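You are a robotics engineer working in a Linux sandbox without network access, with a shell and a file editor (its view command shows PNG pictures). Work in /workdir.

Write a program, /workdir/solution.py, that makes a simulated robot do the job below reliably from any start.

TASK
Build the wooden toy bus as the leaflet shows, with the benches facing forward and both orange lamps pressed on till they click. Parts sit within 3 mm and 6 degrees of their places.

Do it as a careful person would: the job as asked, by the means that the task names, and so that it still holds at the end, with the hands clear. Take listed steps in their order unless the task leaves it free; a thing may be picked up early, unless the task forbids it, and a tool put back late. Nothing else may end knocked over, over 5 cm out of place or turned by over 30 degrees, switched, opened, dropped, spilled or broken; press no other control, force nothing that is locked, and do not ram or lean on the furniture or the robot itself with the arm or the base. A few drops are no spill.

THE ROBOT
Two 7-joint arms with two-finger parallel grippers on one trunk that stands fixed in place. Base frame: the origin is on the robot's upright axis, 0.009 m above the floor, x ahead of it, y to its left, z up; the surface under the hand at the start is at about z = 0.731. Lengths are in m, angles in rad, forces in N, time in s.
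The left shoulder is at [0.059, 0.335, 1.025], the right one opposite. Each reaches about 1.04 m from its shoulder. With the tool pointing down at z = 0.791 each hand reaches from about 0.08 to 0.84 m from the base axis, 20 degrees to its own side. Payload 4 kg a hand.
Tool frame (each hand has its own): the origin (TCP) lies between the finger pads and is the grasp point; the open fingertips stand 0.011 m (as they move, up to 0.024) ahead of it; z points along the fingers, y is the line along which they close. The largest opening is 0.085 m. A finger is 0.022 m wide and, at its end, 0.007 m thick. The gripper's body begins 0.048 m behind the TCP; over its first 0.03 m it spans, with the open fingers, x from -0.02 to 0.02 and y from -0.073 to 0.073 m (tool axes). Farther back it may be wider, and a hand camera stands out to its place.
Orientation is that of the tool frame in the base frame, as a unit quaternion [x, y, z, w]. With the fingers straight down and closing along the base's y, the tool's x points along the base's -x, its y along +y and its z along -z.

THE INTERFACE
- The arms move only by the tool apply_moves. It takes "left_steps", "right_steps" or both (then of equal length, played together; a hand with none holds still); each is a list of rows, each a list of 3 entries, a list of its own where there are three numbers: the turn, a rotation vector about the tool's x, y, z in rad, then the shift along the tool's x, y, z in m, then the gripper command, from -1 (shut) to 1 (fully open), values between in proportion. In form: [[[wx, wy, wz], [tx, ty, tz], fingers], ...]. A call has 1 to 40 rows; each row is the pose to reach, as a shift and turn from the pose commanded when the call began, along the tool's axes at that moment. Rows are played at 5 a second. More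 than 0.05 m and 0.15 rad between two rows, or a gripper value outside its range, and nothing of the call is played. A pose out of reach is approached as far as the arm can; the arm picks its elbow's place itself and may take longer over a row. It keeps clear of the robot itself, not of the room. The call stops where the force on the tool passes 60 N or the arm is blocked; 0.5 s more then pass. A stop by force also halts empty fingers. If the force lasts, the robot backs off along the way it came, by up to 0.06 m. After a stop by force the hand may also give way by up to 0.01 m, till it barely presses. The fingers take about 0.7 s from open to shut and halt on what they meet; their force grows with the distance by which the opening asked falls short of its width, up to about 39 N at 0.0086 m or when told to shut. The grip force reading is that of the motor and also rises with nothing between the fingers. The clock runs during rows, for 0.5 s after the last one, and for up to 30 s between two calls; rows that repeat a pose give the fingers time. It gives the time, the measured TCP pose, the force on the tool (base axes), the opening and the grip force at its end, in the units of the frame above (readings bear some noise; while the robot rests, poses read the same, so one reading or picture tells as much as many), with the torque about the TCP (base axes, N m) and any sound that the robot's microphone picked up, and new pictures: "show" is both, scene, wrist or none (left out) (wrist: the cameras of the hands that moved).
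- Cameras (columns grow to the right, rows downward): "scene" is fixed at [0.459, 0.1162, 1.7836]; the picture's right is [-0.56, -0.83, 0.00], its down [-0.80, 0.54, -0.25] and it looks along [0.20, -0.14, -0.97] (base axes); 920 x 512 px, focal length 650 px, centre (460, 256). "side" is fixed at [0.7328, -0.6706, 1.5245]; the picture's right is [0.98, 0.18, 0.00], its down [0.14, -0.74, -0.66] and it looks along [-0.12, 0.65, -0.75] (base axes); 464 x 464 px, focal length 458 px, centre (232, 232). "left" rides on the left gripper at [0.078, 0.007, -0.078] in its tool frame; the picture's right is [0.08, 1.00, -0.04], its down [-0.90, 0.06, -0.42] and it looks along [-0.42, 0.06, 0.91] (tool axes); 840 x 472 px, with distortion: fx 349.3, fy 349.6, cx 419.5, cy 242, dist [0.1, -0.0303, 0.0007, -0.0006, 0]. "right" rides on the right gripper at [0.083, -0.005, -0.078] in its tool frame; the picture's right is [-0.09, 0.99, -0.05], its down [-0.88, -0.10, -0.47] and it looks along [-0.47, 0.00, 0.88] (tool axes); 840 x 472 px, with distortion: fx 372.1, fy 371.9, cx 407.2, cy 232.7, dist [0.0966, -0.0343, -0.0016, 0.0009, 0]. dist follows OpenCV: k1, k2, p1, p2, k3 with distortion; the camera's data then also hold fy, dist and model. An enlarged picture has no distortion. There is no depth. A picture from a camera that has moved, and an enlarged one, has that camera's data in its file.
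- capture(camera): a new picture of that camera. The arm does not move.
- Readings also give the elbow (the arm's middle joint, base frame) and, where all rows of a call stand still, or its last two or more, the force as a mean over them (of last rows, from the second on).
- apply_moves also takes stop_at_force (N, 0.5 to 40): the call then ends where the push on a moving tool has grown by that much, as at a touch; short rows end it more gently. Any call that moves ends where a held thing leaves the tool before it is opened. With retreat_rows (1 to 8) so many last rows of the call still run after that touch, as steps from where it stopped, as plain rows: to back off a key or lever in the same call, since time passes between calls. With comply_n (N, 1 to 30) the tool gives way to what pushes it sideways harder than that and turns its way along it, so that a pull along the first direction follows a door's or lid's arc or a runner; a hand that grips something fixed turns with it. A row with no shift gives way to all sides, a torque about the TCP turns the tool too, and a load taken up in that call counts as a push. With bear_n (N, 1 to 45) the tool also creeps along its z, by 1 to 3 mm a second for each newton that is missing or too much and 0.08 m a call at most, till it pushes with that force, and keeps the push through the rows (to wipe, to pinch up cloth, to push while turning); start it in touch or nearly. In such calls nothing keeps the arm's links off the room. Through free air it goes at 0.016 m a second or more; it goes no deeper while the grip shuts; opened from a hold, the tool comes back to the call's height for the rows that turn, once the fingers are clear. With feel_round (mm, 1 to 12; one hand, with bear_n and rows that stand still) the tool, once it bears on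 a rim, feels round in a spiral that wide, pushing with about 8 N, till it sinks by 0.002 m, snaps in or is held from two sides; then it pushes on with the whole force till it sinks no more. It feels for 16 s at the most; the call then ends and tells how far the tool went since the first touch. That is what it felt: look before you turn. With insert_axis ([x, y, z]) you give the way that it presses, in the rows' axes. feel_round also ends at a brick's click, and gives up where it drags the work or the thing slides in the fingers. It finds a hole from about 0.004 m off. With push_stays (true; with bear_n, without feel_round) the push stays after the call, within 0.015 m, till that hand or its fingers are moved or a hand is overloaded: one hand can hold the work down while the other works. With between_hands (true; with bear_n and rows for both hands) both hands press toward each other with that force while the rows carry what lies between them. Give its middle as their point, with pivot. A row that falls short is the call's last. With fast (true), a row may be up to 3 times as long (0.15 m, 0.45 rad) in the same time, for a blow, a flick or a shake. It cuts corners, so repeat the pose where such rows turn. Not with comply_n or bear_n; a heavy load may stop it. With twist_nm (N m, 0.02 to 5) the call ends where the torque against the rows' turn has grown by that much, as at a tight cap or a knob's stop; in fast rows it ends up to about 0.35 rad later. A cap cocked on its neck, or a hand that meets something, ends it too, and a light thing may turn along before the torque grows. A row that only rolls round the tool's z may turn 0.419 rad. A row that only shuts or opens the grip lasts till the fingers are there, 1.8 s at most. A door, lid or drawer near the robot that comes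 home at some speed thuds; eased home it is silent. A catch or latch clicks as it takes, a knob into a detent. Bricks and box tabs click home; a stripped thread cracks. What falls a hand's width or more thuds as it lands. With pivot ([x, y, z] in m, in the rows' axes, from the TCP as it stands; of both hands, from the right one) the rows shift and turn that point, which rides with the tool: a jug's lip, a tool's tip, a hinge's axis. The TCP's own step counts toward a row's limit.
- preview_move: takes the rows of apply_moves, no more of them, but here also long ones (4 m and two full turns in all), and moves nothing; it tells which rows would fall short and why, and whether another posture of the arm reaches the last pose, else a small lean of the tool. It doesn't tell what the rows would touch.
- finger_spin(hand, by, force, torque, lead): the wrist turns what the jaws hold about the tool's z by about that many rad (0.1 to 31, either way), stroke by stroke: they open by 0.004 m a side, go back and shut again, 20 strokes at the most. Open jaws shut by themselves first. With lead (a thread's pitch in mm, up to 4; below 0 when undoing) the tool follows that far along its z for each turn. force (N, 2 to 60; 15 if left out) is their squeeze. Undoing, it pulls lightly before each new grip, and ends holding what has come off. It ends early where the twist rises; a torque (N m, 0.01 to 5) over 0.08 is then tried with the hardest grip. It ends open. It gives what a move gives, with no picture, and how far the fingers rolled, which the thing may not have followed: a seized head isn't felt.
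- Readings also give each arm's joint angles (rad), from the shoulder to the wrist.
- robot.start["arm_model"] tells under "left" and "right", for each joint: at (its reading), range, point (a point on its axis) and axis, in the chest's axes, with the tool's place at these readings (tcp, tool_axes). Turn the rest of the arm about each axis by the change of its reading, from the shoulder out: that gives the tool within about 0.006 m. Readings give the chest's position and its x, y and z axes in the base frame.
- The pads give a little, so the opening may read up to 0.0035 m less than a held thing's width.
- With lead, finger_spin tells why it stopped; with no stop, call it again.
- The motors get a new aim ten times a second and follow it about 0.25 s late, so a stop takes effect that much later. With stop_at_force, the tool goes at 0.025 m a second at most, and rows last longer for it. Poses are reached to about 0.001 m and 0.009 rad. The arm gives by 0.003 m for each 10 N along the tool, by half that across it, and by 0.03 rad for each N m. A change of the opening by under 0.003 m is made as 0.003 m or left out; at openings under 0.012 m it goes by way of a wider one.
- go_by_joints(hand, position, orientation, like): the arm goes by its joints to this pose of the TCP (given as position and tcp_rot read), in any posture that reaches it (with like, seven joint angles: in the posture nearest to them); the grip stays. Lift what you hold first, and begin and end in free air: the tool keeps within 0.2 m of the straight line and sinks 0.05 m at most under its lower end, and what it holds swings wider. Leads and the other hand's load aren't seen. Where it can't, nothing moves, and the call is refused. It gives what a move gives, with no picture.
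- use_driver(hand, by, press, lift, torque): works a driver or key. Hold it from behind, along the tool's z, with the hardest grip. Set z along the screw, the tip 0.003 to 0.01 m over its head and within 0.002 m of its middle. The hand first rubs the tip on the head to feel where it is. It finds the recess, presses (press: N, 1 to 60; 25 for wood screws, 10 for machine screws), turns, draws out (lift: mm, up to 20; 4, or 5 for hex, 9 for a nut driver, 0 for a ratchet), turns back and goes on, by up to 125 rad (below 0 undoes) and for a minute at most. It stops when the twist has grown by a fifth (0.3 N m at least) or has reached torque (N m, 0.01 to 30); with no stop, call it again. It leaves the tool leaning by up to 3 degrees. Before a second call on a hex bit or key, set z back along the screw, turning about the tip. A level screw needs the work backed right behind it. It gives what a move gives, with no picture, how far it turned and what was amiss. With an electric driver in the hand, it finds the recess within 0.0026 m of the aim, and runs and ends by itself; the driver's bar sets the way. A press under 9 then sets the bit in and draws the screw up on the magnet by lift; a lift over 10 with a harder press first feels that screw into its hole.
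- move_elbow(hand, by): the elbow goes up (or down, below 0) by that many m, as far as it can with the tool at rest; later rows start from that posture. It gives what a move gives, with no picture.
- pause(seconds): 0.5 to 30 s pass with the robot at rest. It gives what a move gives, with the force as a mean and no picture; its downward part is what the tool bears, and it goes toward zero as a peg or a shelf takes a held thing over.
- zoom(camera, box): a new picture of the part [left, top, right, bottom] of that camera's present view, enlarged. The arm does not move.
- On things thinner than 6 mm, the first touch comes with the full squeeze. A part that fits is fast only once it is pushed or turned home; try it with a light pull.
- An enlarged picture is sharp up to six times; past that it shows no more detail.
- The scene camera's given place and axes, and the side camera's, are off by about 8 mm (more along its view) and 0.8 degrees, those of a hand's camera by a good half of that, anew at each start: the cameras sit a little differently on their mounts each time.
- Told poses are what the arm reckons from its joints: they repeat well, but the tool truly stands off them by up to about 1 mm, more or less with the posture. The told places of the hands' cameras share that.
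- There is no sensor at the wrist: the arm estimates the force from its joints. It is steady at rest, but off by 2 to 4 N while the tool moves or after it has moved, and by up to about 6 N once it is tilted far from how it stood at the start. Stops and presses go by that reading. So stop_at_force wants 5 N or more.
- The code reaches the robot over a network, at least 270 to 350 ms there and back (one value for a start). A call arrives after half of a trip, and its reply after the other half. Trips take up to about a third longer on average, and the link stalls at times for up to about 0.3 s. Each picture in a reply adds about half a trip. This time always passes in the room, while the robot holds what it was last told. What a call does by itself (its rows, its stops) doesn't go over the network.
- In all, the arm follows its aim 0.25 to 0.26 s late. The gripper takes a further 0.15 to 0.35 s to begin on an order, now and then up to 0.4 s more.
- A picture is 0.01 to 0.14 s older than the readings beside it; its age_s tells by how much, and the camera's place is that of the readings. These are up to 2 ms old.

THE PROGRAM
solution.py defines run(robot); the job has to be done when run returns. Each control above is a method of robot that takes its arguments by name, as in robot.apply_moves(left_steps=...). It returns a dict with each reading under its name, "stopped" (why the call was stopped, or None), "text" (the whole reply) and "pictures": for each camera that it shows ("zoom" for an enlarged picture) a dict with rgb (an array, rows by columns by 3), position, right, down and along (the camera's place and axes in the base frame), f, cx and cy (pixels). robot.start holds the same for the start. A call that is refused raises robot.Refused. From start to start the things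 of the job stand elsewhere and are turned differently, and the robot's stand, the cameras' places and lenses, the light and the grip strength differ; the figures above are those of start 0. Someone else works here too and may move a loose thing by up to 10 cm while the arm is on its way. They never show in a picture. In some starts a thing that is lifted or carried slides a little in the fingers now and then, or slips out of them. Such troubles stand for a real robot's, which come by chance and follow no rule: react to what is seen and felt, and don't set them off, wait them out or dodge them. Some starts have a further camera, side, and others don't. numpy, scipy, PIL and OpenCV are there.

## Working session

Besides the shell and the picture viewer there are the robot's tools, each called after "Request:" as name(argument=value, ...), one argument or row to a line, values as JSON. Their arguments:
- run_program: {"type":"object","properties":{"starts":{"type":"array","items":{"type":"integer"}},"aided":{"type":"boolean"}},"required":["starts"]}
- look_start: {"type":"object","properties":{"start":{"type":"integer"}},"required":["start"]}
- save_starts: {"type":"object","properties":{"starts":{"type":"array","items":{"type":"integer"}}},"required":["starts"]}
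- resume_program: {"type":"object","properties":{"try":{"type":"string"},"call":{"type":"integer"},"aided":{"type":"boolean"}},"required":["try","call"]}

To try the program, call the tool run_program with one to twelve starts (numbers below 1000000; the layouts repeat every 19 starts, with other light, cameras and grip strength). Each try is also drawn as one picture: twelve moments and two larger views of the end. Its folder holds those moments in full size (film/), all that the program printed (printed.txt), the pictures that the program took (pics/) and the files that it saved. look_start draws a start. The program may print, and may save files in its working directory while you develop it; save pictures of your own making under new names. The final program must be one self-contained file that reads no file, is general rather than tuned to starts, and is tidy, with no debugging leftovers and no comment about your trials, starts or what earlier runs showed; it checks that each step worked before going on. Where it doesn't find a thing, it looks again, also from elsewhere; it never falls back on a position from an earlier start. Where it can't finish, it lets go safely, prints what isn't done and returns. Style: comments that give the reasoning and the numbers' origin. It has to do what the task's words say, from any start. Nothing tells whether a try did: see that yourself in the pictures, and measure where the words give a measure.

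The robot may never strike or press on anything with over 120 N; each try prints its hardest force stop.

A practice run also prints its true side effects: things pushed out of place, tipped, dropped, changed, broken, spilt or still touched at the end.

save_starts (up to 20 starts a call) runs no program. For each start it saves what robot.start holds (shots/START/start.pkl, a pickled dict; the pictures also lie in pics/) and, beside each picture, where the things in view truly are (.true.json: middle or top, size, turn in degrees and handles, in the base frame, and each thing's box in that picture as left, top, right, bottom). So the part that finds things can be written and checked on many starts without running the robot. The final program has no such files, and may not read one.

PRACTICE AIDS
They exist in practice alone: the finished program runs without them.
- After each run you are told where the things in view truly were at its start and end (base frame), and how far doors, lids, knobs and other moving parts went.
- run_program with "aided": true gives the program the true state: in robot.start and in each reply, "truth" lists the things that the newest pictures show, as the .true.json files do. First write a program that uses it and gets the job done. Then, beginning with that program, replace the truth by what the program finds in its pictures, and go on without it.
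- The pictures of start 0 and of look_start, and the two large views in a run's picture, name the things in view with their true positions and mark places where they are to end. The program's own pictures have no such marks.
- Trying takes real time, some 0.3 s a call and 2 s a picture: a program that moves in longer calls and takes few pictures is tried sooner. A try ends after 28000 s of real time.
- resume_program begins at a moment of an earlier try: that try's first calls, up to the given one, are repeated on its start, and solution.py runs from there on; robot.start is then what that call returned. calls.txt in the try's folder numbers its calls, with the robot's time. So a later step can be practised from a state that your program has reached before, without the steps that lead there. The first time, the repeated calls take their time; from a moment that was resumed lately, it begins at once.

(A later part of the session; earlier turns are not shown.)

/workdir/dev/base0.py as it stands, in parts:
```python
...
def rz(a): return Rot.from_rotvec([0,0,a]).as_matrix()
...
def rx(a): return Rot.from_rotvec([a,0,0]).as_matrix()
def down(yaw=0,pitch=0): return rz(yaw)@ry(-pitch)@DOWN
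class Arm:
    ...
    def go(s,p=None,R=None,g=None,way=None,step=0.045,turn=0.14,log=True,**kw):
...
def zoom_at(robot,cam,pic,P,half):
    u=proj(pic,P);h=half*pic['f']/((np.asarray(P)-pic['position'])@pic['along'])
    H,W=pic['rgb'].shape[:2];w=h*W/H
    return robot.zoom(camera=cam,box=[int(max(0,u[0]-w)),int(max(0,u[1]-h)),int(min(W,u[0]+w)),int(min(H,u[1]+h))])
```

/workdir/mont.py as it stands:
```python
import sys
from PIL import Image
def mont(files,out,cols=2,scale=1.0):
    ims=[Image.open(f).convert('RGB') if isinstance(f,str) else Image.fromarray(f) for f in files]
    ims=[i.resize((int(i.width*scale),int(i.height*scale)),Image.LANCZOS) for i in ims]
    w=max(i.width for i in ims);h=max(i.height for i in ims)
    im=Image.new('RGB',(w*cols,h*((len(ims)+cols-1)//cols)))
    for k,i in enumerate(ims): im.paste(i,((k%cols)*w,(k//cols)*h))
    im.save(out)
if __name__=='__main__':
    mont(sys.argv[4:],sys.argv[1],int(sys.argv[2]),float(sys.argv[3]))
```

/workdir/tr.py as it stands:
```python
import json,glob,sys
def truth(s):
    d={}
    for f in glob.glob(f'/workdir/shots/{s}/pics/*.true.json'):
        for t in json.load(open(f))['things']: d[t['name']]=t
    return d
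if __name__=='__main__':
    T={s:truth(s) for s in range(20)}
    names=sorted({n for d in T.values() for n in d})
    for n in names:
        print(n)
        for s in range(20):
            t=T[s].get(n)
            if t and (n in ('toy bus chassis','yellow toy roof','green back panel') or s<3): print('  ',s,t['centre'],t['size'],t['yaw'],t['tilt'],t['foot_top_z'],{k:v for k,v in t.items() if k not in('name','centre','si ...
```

View /workdir/pics/m.png

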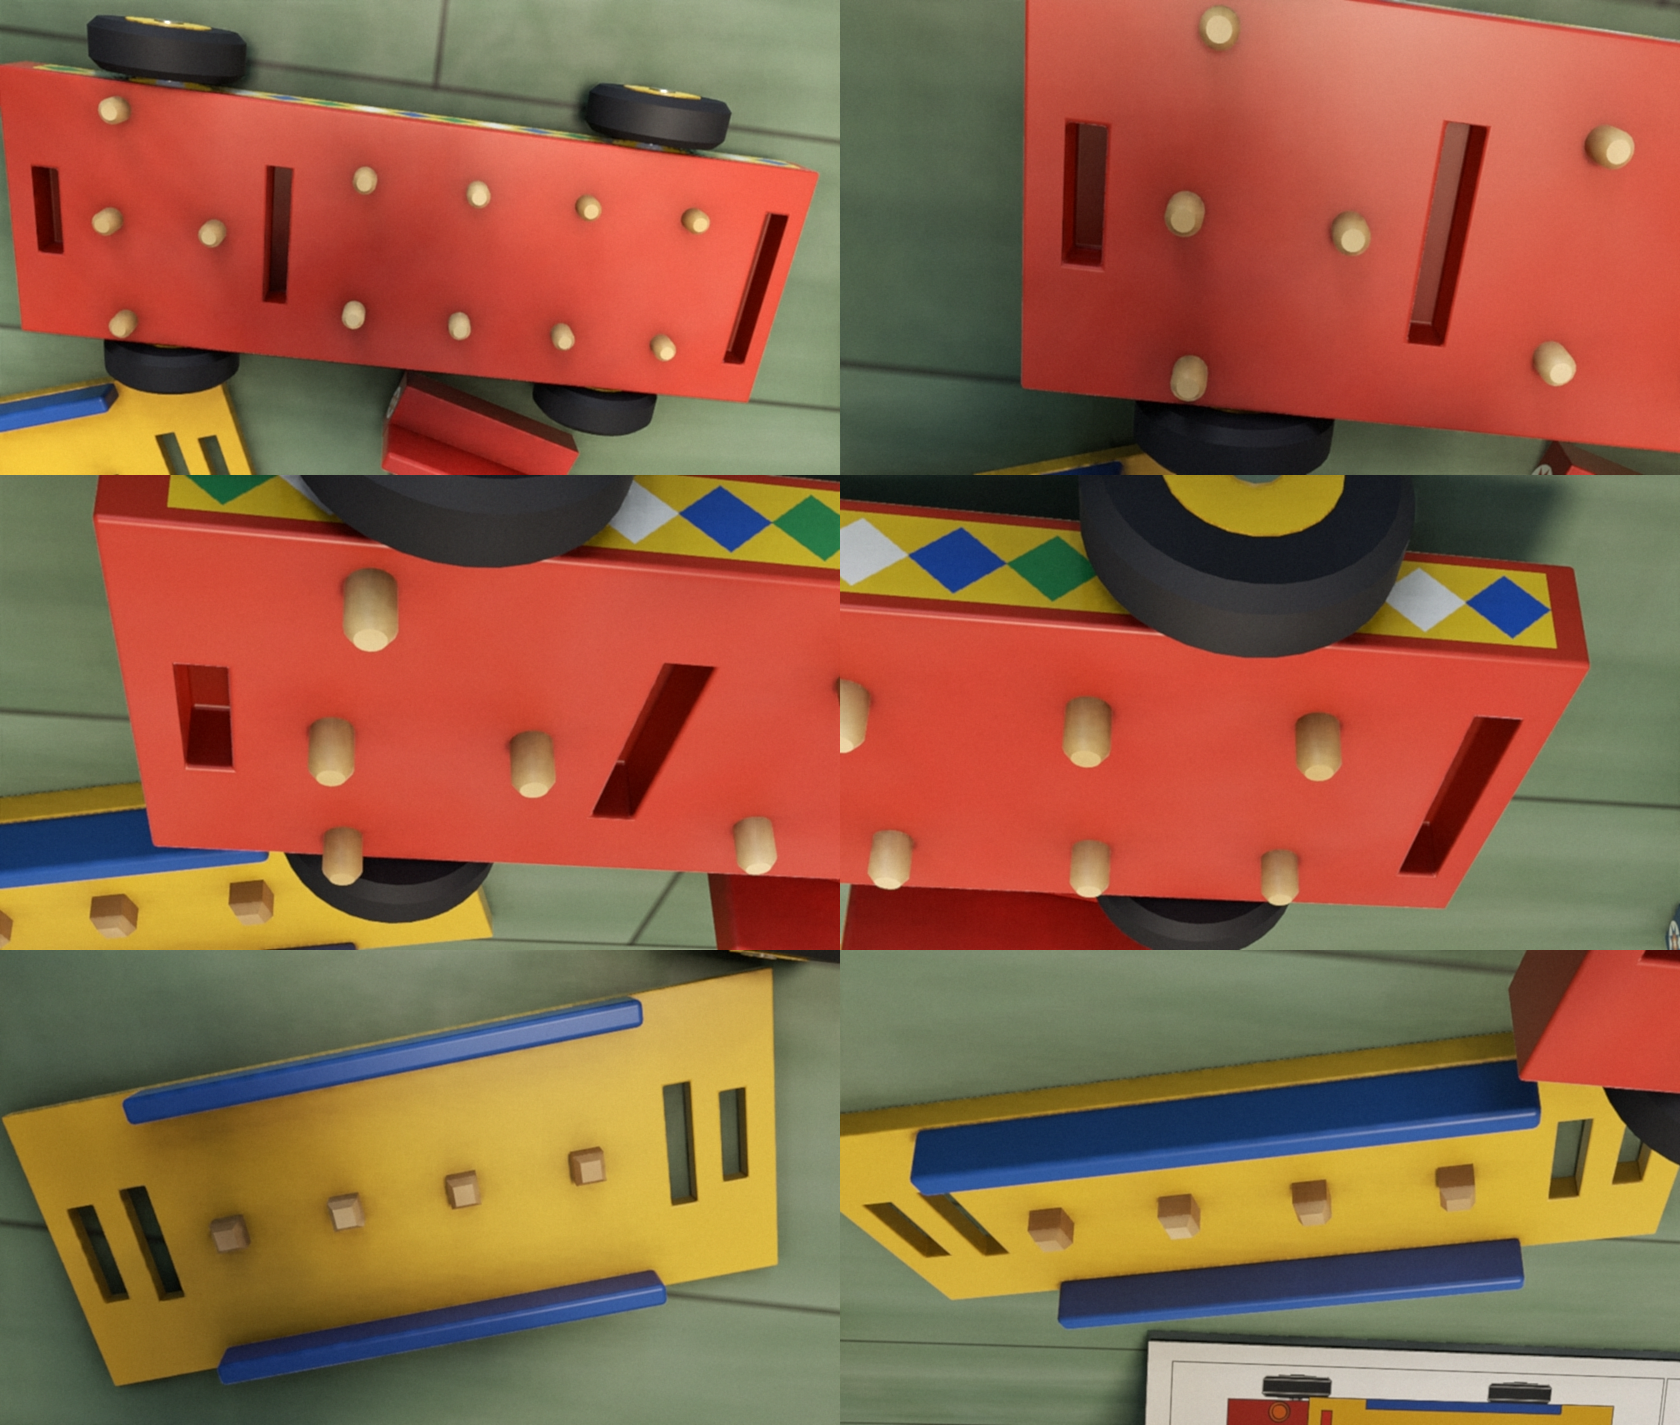

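View /workdir/pics/m2.png

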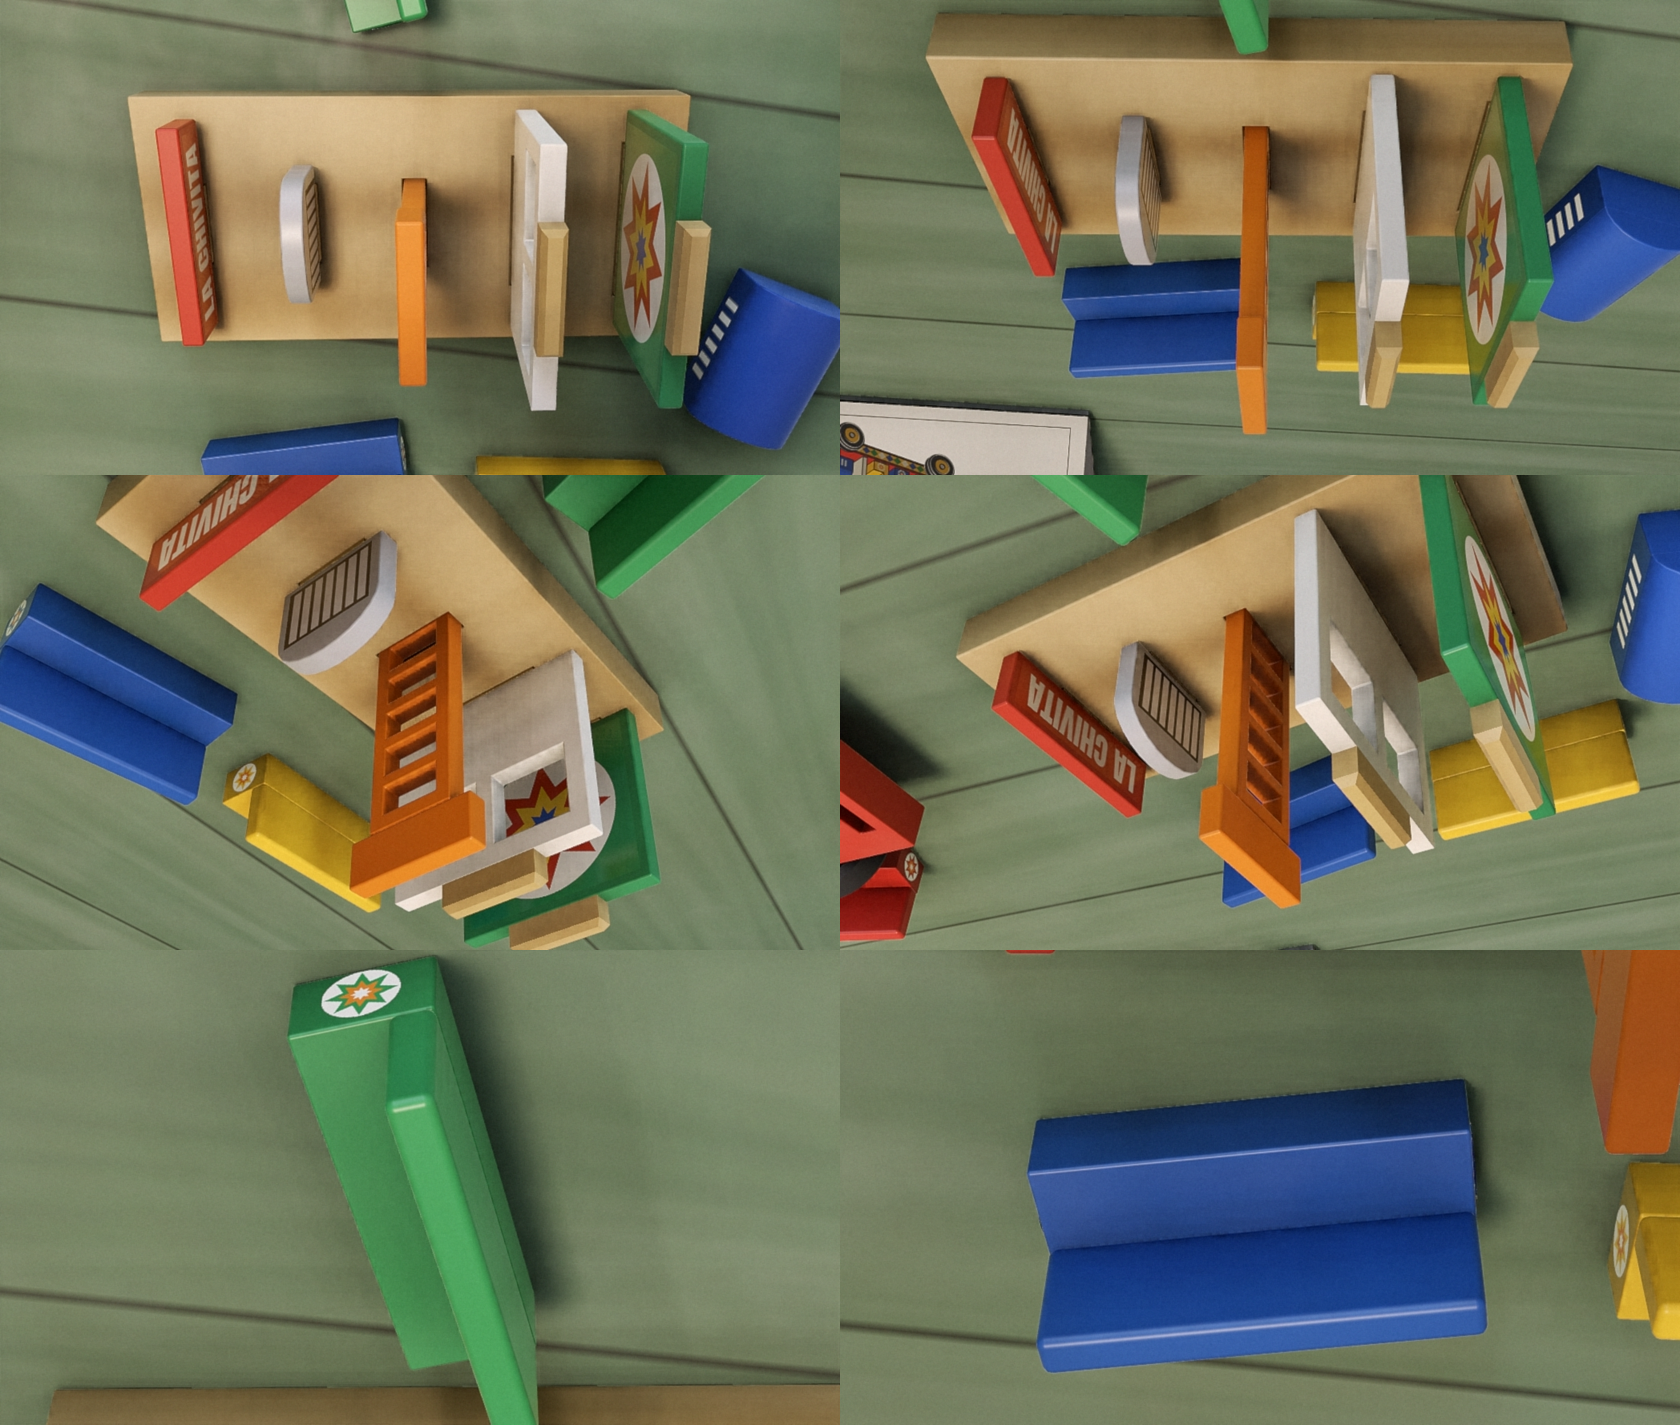

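View /workdir/pics/m3.png

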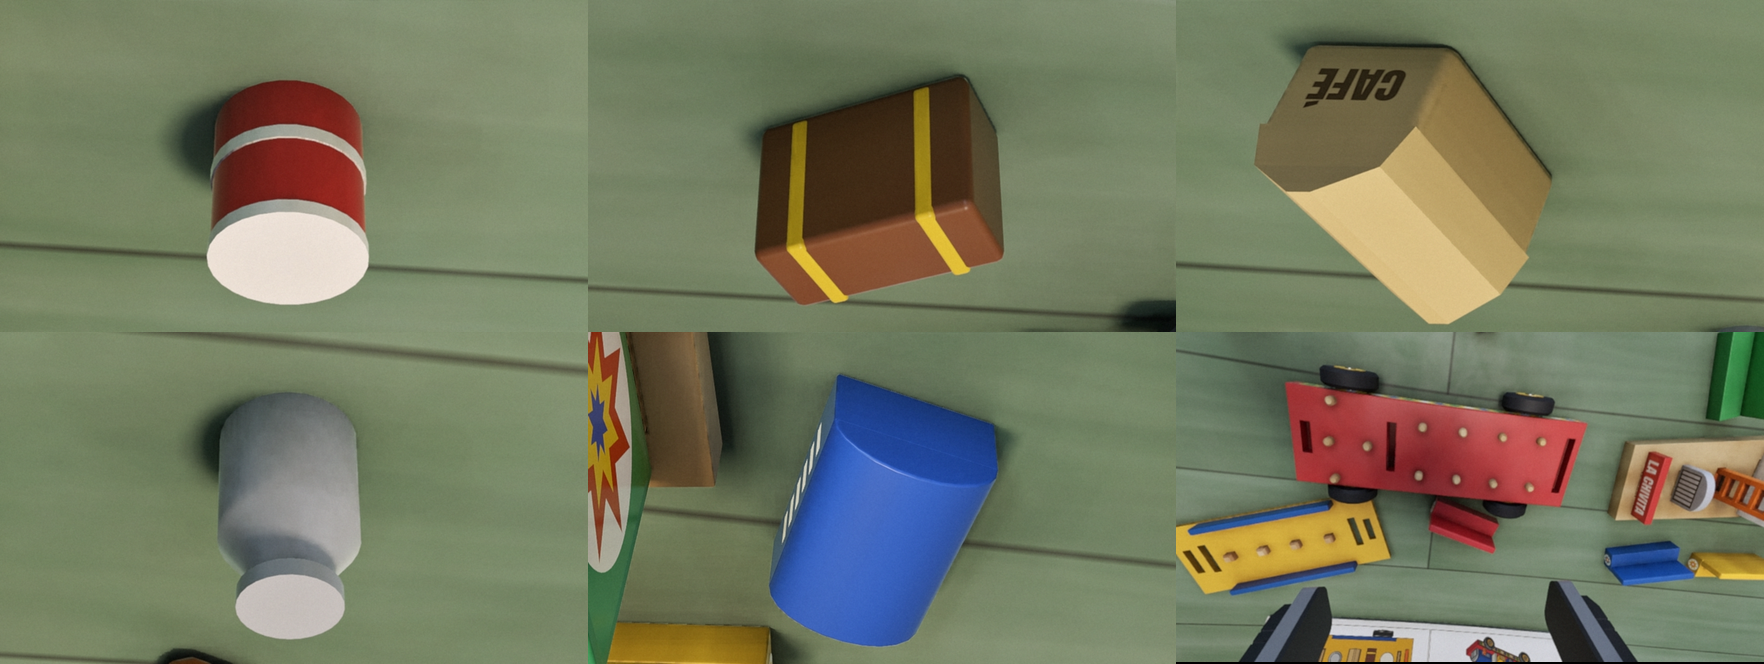

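```bash
cd /workdir
python3 -c "
import pickle,numpy as np
from tr import truth
for s in range(19):
    st=pickle.load(open(f'shots/{s}/start.pkl','rb'));p=st['pictures'];T=truth(s)
    d={n:min(np.hypot(t['centre'][0]-.059,t['centre'][1]-y) for y in(.335,-.335)) for n,t in T.items()}
    C=np.array([t['centre'] for t in T.values()])
    print(s,p['scene']['position'].round(2),p['scene']['along'].round(2),round(p['scene']['f']),round(p['left']['f']),'side' in p,len(T),C.min(0)[:2],C.max(0)[:2],[(n.split()[-1],round(float(v),2)) for n,v in d.items() if v>.74],[n for n,t in T.items() if t['tilt']],np.round(st['left_position'],2),np.round(st['right_position'],2))
"; python3 mont.py pics/m.png 3 0.66 shots/{8,9,10,11,12,13,14,15,16,17,18,19}/pics/000_scene.png
```

```text
0 [0.46 0.12 1.78] [ 0.2  -0.14 -0.97] 650 349 True 16 [ 0.432 -0.408] [0.929 0.339] [('bonnet', 0.88), ('roof', 0.79)] [] [0.5  0.22 1.06] [ 0.44 -0.13  1.09]
1 [0.5  0.08 1.85] [ 0.11 -0.15 -0.98] 527 365 True 16 [ 0.483 -0.559] [0.883 0.259] [('bench', 0.83), ('roof', 0.76), ('trunk', 0.77)] [] [0.54 0.01 1.08] [ 0.5  -0.39  1.06]
2 [0.42 0.25 1.83] [ 0.25 -0.21 -0.95] 565 414 True 16 [ 0.459 -0.435] [0.789 0.456] [] [] [0.5  0.22 1.  ] [ 0.48 -0.25  1.05]
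3 [ 0.7  -0.11  1.87] [-0.17  0.03 -0.98] 571 372 True 16 [ 0.421 -0.582] [0.782 0.289] [] [] [0.43 0.16 1.05] [ 0.48 -0.26  1.01]
4 [0.28 0.38 2.12] [ 0.26 -0.26 -0.93] 703 394 True 16 [ 0.493 -0.387] [0.81  0.403] [('bonnet', 0.75), ('roof', 0.78), ('churn', 0.74)] [] [0.52 0.15 1.02] [ 0.42 -0.19  1.11]
5 [0.71 0.03 1.84] [-0.17 -0.07 -0.98] 511 382 True 16 [ 0.412 -0.373] [0.782 0.332] [('bench', 0.75)] [] [0.54 0.1  1.02] [ 0.51 -0.41  1.04]
6 [0.52 0.23 1.77] [ 0.02 -0.3  -0.95] 457 407 True 16 [ 0.374 -0.393] [0.883 0.313] [('bench', 0.88)] [] [0.45 0.1  1.06] [ 0.49 -0.39  1.03]
7 [0.36 0.14 1.84] [ 0.24 -0.18 -0.95] 633 413 True 16 [ 0.473 -0.524] [0.778 0.381] [] [] [0.42 0.19 1.12] [ 0.48 -0.26  1.05]
8 [0.77 0.26 1.77] [-0.21 -0.22 -0.95] 536 424 True 16 [ 0.463 -0.368] [0.792 0.427] [] [] [0.45 0.1  1.08] [ 0.48 -0.25  1.06]
9 [ 0.38 -0.02  1.83] [ 0.05  0.24 -0.97] 472 353 True 16 [ 0.347 -0.148] [0.689 0.641] [] [] [0.45 0.44 1.04] [ 0.38 -0.02  1.05]
10 [ 0.16 -0.26  2.18] [ 0.25  0.23 -0.94] 703 372 True 16 [ 0.411 -0.317] [0.73  0.553] [] [] [0.52 0.36 1.04] [ 0.44 -0.15  1.07]
11 [ 0.82 -0.1   1.76] [-0.23  0.1  -0.97] 499 345 True 16 [ 0.435 -0.269] [0.842 0.444] [('bonnet', 0.78), ('roof', 0.75), ('churn', 0.78)] [] [0.49 0.23 1.01] [ 0.53 -0.12  1.03]
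12 [0.43 0.22 1.83] [ 0.07 -0.29 -0.95] 509 357 True 16 [ 0.417 -0.52 ] [0.805 0.32 ] [('bench', 0.81)] [] [ 0.38 -0.02  1.08] [ 0.53 -0.44  1.04]
13 [0.37 0.24 1.9 ] [ 0.18 -0.04 -0.98] 626 386 True 16 [ 0.408 -0.2  ] [0.795 0.564] [('drum', 0.78)] [] [0.4  0.22 1.1 ] [ 0.51 -0.19  1.05]
14 [0.55 0.39 1.83] [ 0.03 -0.14 -0.99] 477 366 True 16 [ 0.458 -0.23 ] [0.757 0.585] [] [] [0.44 0.32 1.09] [ 0.53 -0.1   1.02]
15 [ 0.38 -0.07  1.87] [ 0.21  0.04 -0.98] 671 398 True 16 [ 0.436 -0.441] [0.781 0.368] [] [] [0.43 0.16 1.11] [ 0.53 -0.31  1.02]
16 [0.33 0.11 1.84] [ 0.15 -0.24 -0.96] 530 373 True 16 [ 0.39  -0.486] [0.751 0.352] [('roof', 0.76)] [] [0.45 0.07 1.05] [ 0.45 -0.31  1.04]
17 [ 0.2  -0.25  2.13] [ 0.26  0.22 -0.94] 703 380 True 16 [ 0.471 -0.263] [0.822 0.524] [('bench', 0.78)] [] [0.49 0.39 1.02] [ 0.45 -0.08  1.11]
18 [0.78 0.15 1.9 ] [-0.21 -0.08 -0.97] 651 375 True 16 [ 0.414 -0.44 ] [0.812 0.48 ] [('drum', 0.76)] [] [0.44 0.13 1.11] [ 0.49 -0.24  1.04]
```

View /workdir/pics/m.png

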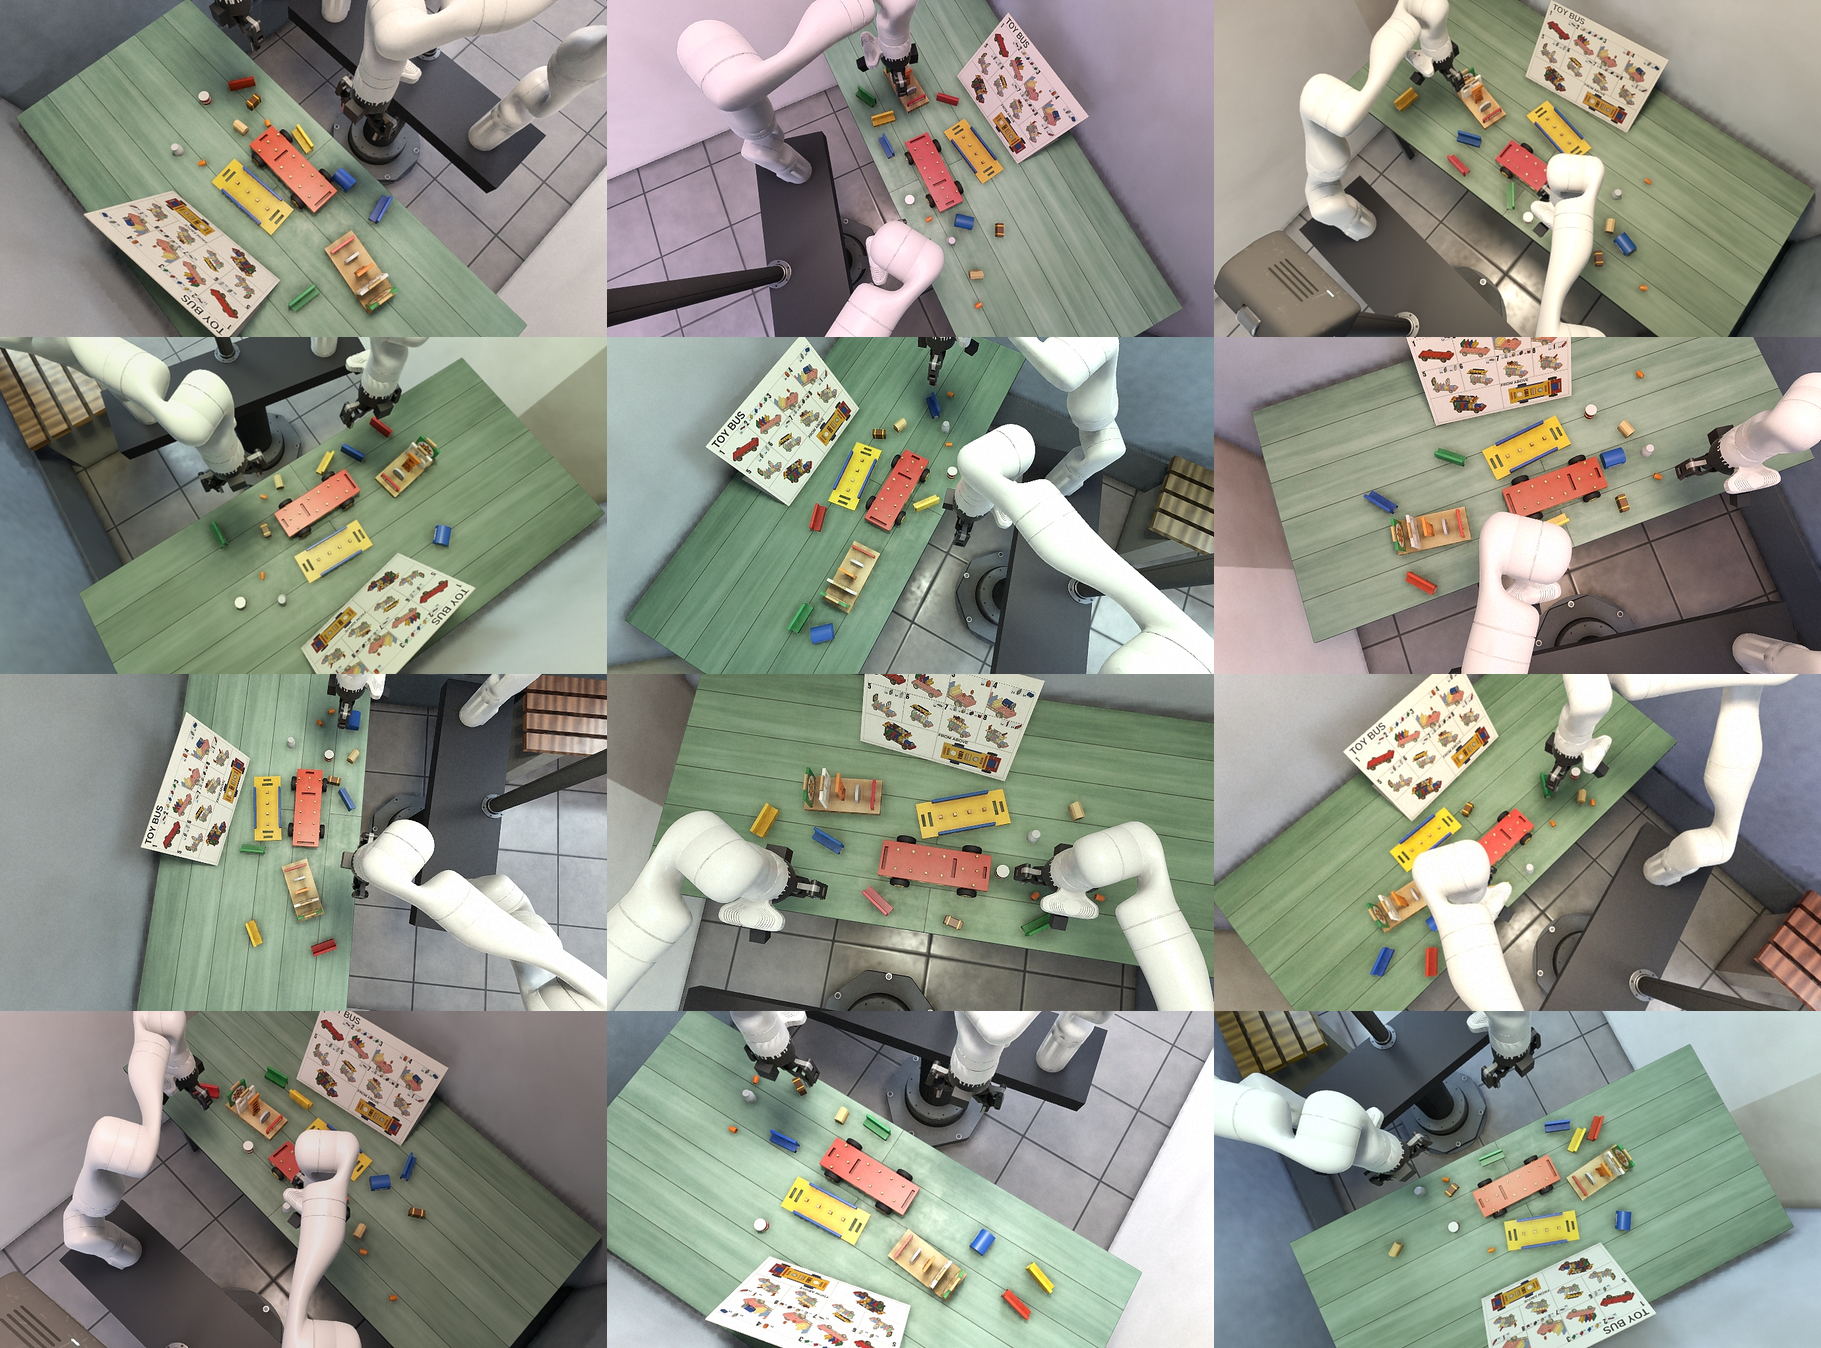

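```bash
cd /workdir && python3 -c "
from tr import truth
for n,t in truth(9).items(): print(n,t['centre'],t['yaw'])
"; cat > dev/p2.py <<'E'
import cv2
def run(robot):
    T={t['name']:t for t in robot.start['truth']}
    L,R=Arm(robot,'left'),Arm(robot,'right')
    shots=[]
    def look(a,P,dist,yaw=0,pitch=0,half=0.05,tag=''):
        Q=down(yaw,pitch); cam=np.array([0.08,0,-0.078]); d=np.array([-0.25,0,0.97])
        p=np.array(P)-Q@(cam+d*dist)
        r=a.go(p,Q,show='wrist',log=False)
        z=zoom_at(robot,a.side,r['pictures'][a.side],P,half)
        shots.append((tag,a.side,z['pictures']['zoom'],{k:v for k,v in r.items() if k!='pictures'}))
        return z['pictures']['zoom']
    print(robot.preview_move(left_steps=[[[0,0,0],[0,0,0.1],1],[[0,0,2.5],[0,0,0.1],1],[[0,0,-2.5],[-0.6,0,0.1],1]]))
    print(robot.preview_move(left_steps=[[[0,0,-2],[0,0,0.1],1],[[0,0,-4],[0,0,0.1],1]])['text'])
    zt=T['yellow toy roof']['foot_top_z'][0]
    R.go([0.42,-0.4,1.05],down())
    c=np.array(T['toy bus chassis']['centre'])
    for yaw,pitch in [(0,0),(0,0.6),(1.5,0),(1.5,0.5),(3,0),(3,-.5),(4.5,0),(4.5,0.5)]: look(L,c,0.3,yaw,pitch,0.12,'chassis')
    c=np.array(T['yellow toy roof']['centre'])
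    for yaw,pitch in [(4.7,0.4),(3.2,-0.3),(1.6,0.1),(0,0),(0,0.6)]: look(L,c,0.27,yaw,pitch,0.1,'roof')
    c=np.array(T['orange toy ladder']['centre'])
    for yaw,pitch in [(0.3,0),(0.3,.6),(1.2,0.6),(2.4,0.5),(3.4,0),(4.5,.3)]: look(L,c,0.29,yaw,pitch,0.1,'rack')
    L.go(None,down(2.2))
    sc=robot.start['pictures']['scene']
    def back(pic,u,z):
        d=pic['along']+np.outer((u[:,0]-pic['cx'])/pic['f'],pic['right'])+np.outer((u[:,1]-pic['cy'])/pic['f'],pic['down'])
        return pic['position']+d*((z-pic['position'][2])/d[:,2])[:,None]
    lp=back(sc,np.array([[567,441.]]),zt+0.008)[0]
    R.go([0.3,-0.5,1.05],down())
    z=look(L,lp,0.2,0,-0.25,0.03,'lamp')
    im=z['rgb'].astype(float);m=(im[...,0]>1.5*im[...,1])&(im[...,0]>2*im[...,2])
    n,lab,st,ce=cv2.connectedComponentsWithStats(m.astype(np.uint8));k=1+np.argmin(np.hypot(*(ce[1:]-[420,236]).T)+1e4*(st[1:,4]<2000))
    P=back(z,np.argwhere(lab==k)[:,::-1].astype(float),zt+0.008);w,v=np.linalg.eigh(np.cov(P[:,:2].T))
    T['lamp']={'centre':P.mean(0),'yaw':np.degrees(np.arctan2(v[1,1],v[0,1])),'foot_top_z':[zt,zt+0.016]};print(T['lamp'])
    for n in ['lamp','red toy drum','brown toy trunk','toy coffee bale','silver toy churn','blue toy bonnet','blue toy bench']:
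        for yaw,pitch in [(0,0),(0,0.5),(1.6,0),(3.1,0.2),(4.7,0.6)]: look(L,T[n]['centre'],0.24,yaw,pitch,0.05 if 'b' in n else 0.04,n)
        L.go(L.p+[0,0,0.04],down(2.3),log=False)
    L.go([0.45,0.3,1.0],down())
    R.go([0.47,-0.32,1.08],down(np.pi/2,1.25))
    for n,dy,op,depth in [('blue toy bench',90,.04,.012),('blue toy bonnet',0,.07,.028),('red toy drum',0,.05,.014),('brown toy trunk',90,.045,.014),('toy coffee bale',90,.05,.022),('silver toy churn',0,.05,.025),('lamp',0,.04,.014),('red roof sign',0,.025,.01),('silver toy grille',0,.025,.014),('orange toy ladder',0,.025,.012),('white windscreen frame',0,.025,.02),('green back panel',0,.025,.02)]:
        t=T[n];yaw=np.radians((t['yaw']+dy)%180);c=np.array(t['centre']);top=t['foot_top_z'][1]
        if 'bench' in n: c=c-0.010*rz(np.radians(t['yaw']))[:,0]
        g=op/0.0425-1
        L.go([c[0],c[1],0.98],down(yaw),g,log=False)
        L.go([c[0],c[1],top-depth+0.024],step=0.02,log=False)
        r=L.go(g=-1);print(n,r['left_grip_width'])
        L.go([c[0],c[1],1.0],step=0.02,log=False)
        r=L.go([0.47,0.18,1.06],down(0),log=False,show='wrist');shots.append(('own '+n,'left',r['pictures']['left'],{k:v for k,v in r.items() if k!='pictures'}))
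        rp=R.go([0.47,-0.05,1.08],down(np.pi/2,1.25),show='wrist',log=False)['pictures']['right']
        for Q in [down(0),down(1.57),rx(-1.1)@down(1.57 if n!='lamp' else 0.7)]+([down(3.1),down(4.7),down(3)] if n=='lamp' else []):
            r=L.go(None,Q,log=False)
            big='panel' in n or 'wind' in n or 'ladder' in n
            z=zoom_at(robot,'right',rp,L.p+Q[:,2]*(0.055 if big else 0.03),0.065 if big else 0.045)
            shots.append(('held '+n,'right',z['pictures']['zoom'],{k:v for k,v in r.items() if k!='pictures'}))
        R.go([0.47,-0.36,1.08],log=False)
        L.go([c[0],c[1],1.0],down(yaw),log=False)
        L.go([c[0],c[1],top-depth+0.05],step=0.03,log=False)
        r=L.go([c[0],c[1],top-depth+0.023],step=0.005,stop_at_force=8)
        L.go(g=g,log=False);L.go([c[0],c[1],1.0],log=False)
    L.go([0.47,0.25,1.0],down(0),log=False)
    R.go([0.47,-0.2,1.1],down(np.pi/2,1.2),log=False)
    for yaw in (0,np.pi/2):
        for g in (1,0,-0.7):
            r=L.go(None,down(yaw),g,log=False);r=L.go(log=False)
            z=robot.zoom(camera='right',box=[160,40,680,330])
            shots.append(('gripper','right',z['pictures']['zoom'],{k:v for k,v in r.items() if k!='pictures'}))
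    pickle.dump(shots,open('shots.pkl','wb'))
E
cat dev/base0.py dev/p2.py > solution.py
```

```text
toy bus chassis [0.52, 0.214, 0.783] -77.0
green toy bench [0.347, 0.548, 0.768] -141.0
red toy bench [0.643, 0.477, 0.768] 59.0
blue toy bench [0.382, 0.343, 0.768] -166.0
yellow toy bench [0.393, 0.447, 0.768] -85.0
blue toy bonnet [0.581, 0.025, 0.764] 154.0
green back panel [0.482, 0.641, 0.803] -164.0
white windscreen frame [0.493, 0.603, 0.803] -164.0
orange toy ladder [0.503, 0.564, 0.806] -164.0
silver toy grille [0.514, 0.526, 0.778] -164.0
red roof sign [0.525, 0.488, 0.774] -164.0
yellow toy roof [0.683, 0.263, 0.758] -69.0
red toy drum [0.419, 0.137, 0.763] -178.0
brown toy trunk [0.689, -0.029, 0.763] 163.0
toy coffee bale [0.573, -0.148, 0.765] 81.0
silver toy churn [0.522, -0.025, 0.768] -145.0
```

Request:
run_program(
  starts=[9],
  aided=true,
)

```text
start 9: the program ran to its end; ended at 667 s after 366 calls; force stops 1, the hardest at 60 N; side effects: none; picture: runs/004_start9/film.png
truly, at the start (base frame, m): toy bus chassis middle [0.52, 0.214, 0.783], turned -77.0 degrees; green toy bench middle [0.347, 0.548, 0.768], turned -141.0 degrees; red toy bench middle [0.643, 0.477, 0.768], turned 59.0 degrees; blue toy bench middle [0.382, 0.343, 0.768], turned -166.0 degrees; yellow toy bench middle [0.393, 0.447, 0.768], turned -85.0 degrees; blue toy bonnet middle [0.581, 0.025, 0.764], turned 154.0 degrees; green back panel middle [0.482, 0.641, 0.803], turned -164.0 degrees; white windscreen frame middle [0.493, 0.603, 0.803], turned -164.0 degrees; orange toy ladder middle [0.503, 0.564, 0.806], turned -164.0 degrees; silver toy grille middle [0.514, 0.526, 0.778], turned -164.0 degrees; red roof sign middle [0.525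, 0.488, 0.774], turned -164.0 degrees; yellow toy roof middle [0.683, 0.263, 0.758], turned -69.0 degrees; red toy drum middle [0.419, 0.137, 0.763], turned -178.0 degrees; brown toy trunk middle [0.689, -0.029, 0.763], turned 163.0 degrees; toy coffee bale middle [0.573, -0.148, 0.765], turned 81.0 degrees; silver toy churn middle [0.522, -0.025, 0.768], turned -145.0 degrees
truly, at the end (base frame, m): toy bus chassis middle [0.52, 0.214, 0.783], turned -77.0 degrees; green toy bench middle [0.347, 0.548, 0.768], turned -141.0 degrees; red toy bench middle [0.643, 0.477, 0.768], turned 59.0 degrees; blue toy bench middle [0.384, 0.344, 0.768], turned -166.0 degrees; yellow toy bench middle [0.393, 0.447, 0.768], turned -85.0 degrees; blue toy bonnet middle [0.581, 0.025, 0.764], turned 154.0 degrees; green back panel middle [0.482, 0.641, 0.803], turned -164.0 degrees; white windscreen frame middle [0.493, 0.603, 0.803], turned -164.0 degrees; orange toy ladder middle [0.503, 0.564, 0.806], turned -164.0 degrees; silver toy grille middle [0.514, 0.526, 0.778], turned -164.0 degrees; red roof sign middle [0.525, 0.488, 0.774], turned -164.0 degrees; yellow toy roof middle [0.683, 0.263, 0.758], turned -69.0 degrees; red toy drum middle [0.419, 0.136, 0.763], turned -178.0 degrees; brown toy trunk middle [0.689, -0.033, 0.763], turned 164.0 degrees; toy coffee bale middle [0.572, -0.148, 0.765], turned 79.0 degrees; silver toy churn middle [0.522, -0.026, 0.768], turned -144.0 degrees
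007 m and 0.017 rad)
right_position: [0.4633, -0.2016, 0.9925]
right_tcp_rot: [-0.519, 0.686, 0.396, 0.322]
right_ft_force: [-1.4, 0.1, -0.8]
right_torque: [-0.02, -0.07, -0.48]
right_grip_width: 0.0852
right_finger_force: 0.1
right_joint angles: [-0.333, 2.053, -3.081, 1.906, 1.381, 2.053, 3.081]
right_elbow: [0.406, -0.4688, 0.83]
left joints allow a turn about the tool's z of: [0.0, -5.934]
chest position: [-0.0, 0.0001, 1.0248]
chest axes: [[1.0, 0.0, 0.0], [0.0, 1.0, 0.0], [0.0, 0.0, 1.0]]
stops so far: 2, the hardest at 60 N
t: 641.5
left_position: [0.4711, 0.3447, 1.0294]
left_tcp_rot: [-0.485, 0.797, -0.256, -0.251]
left_ft_force: [-1.1, 1.7, 0.1]
left_torque: [-0.24, -0.17, 0.05]
left_grip_width: 0.0247
left_finger_force: 0.0
left_joint angles: [-3.065, -0.744, -2.089, 1.414, -0.904, 2.042, 3.007]
left_elbow: [0.347, 0.2931, 1.3309]
left hand out of reach, approached as far as the arm can: row 1 (row 1: joint 1, 6 at its end (1 is at the shoulder); short by 0.04 m and 0.0 rad)
right_position: [0.4633, -0.2017, 0.9925]
right_tcp_rot: [-0.519, 0.686, 0.396, 0.322]
right_ft_force: [-1.1, -0.1, -0.3]
right_torque: [-0.1, -0.02, -0.44]
right_grip_width: 0.0852
right_finger_force: 0.0
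right_joint angles: [-0.333, 2.053, -3.081, 1.906, 1.381, 2.053, 3.081]
right_elbow: [0.406, -0.4688, 0.83]
left joints allow a turn about the tool's z of: [0.0, -5.934]
chest position: [-0.0, 0.0001, 1.0248]
chest axes: [[1.0, 0.0, 0.0], [0.0, 1.0, 0.0], [0.0, 0.0, 1.0]]
stops so far: 2, the hardest at 60 N
t: 645.4
left_position: [0.4703, 0.2496, 1.0006]
left_tcp_rot: [0.003, 1.0, -0.001, -0.002]
left_ft_force: [-1.8, 0.8, -2.7]
left_torque: [-0.17, -0.28, -0.07]
left_grip_width: 0.0247
left_finger_force: 0.0
left_joint angles: [-2.896, -0.309, -2.99, 1.639, -0.052, 1.201, 3.065]
left_elbow: [0.1809, 0.2808, 1.4249]
right_position: [0.4633, -0.2017, 0.9925]
right_tcp_rot: [-0.519, 0.685, 0.396, 0.322]
right_ft_force: [-0.5, 0.3, 0.1]
right_torque: [-0.15, 0.0, -0.33]
right_grip_width: 0.0852
right_finger_force: 0.0
right_joint angles: [-0.333, 2.053, -3.081, 1.906, 1.381, 2.053, 3.079]
right_elbow: [0.406, -0.4688, 0.83]
right hand out of reach, approached as far as the arm can: row 1 (row 1: joint 3, 6, 7 at its end (1 is at the shoulder); short by 0.036 m and 0.087 rad)
right joints allow a turn about the tool's z of: [6.283, 0.0]
chest position: [-0.0, 0.0001, 1.0248]
chest axes: [[1.0, 0.0, 0.0], [0.0, 1.0, 0.0], [0.0, 0.0, 1.0]]
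stops so far: 2, the hardest at 60 N
```

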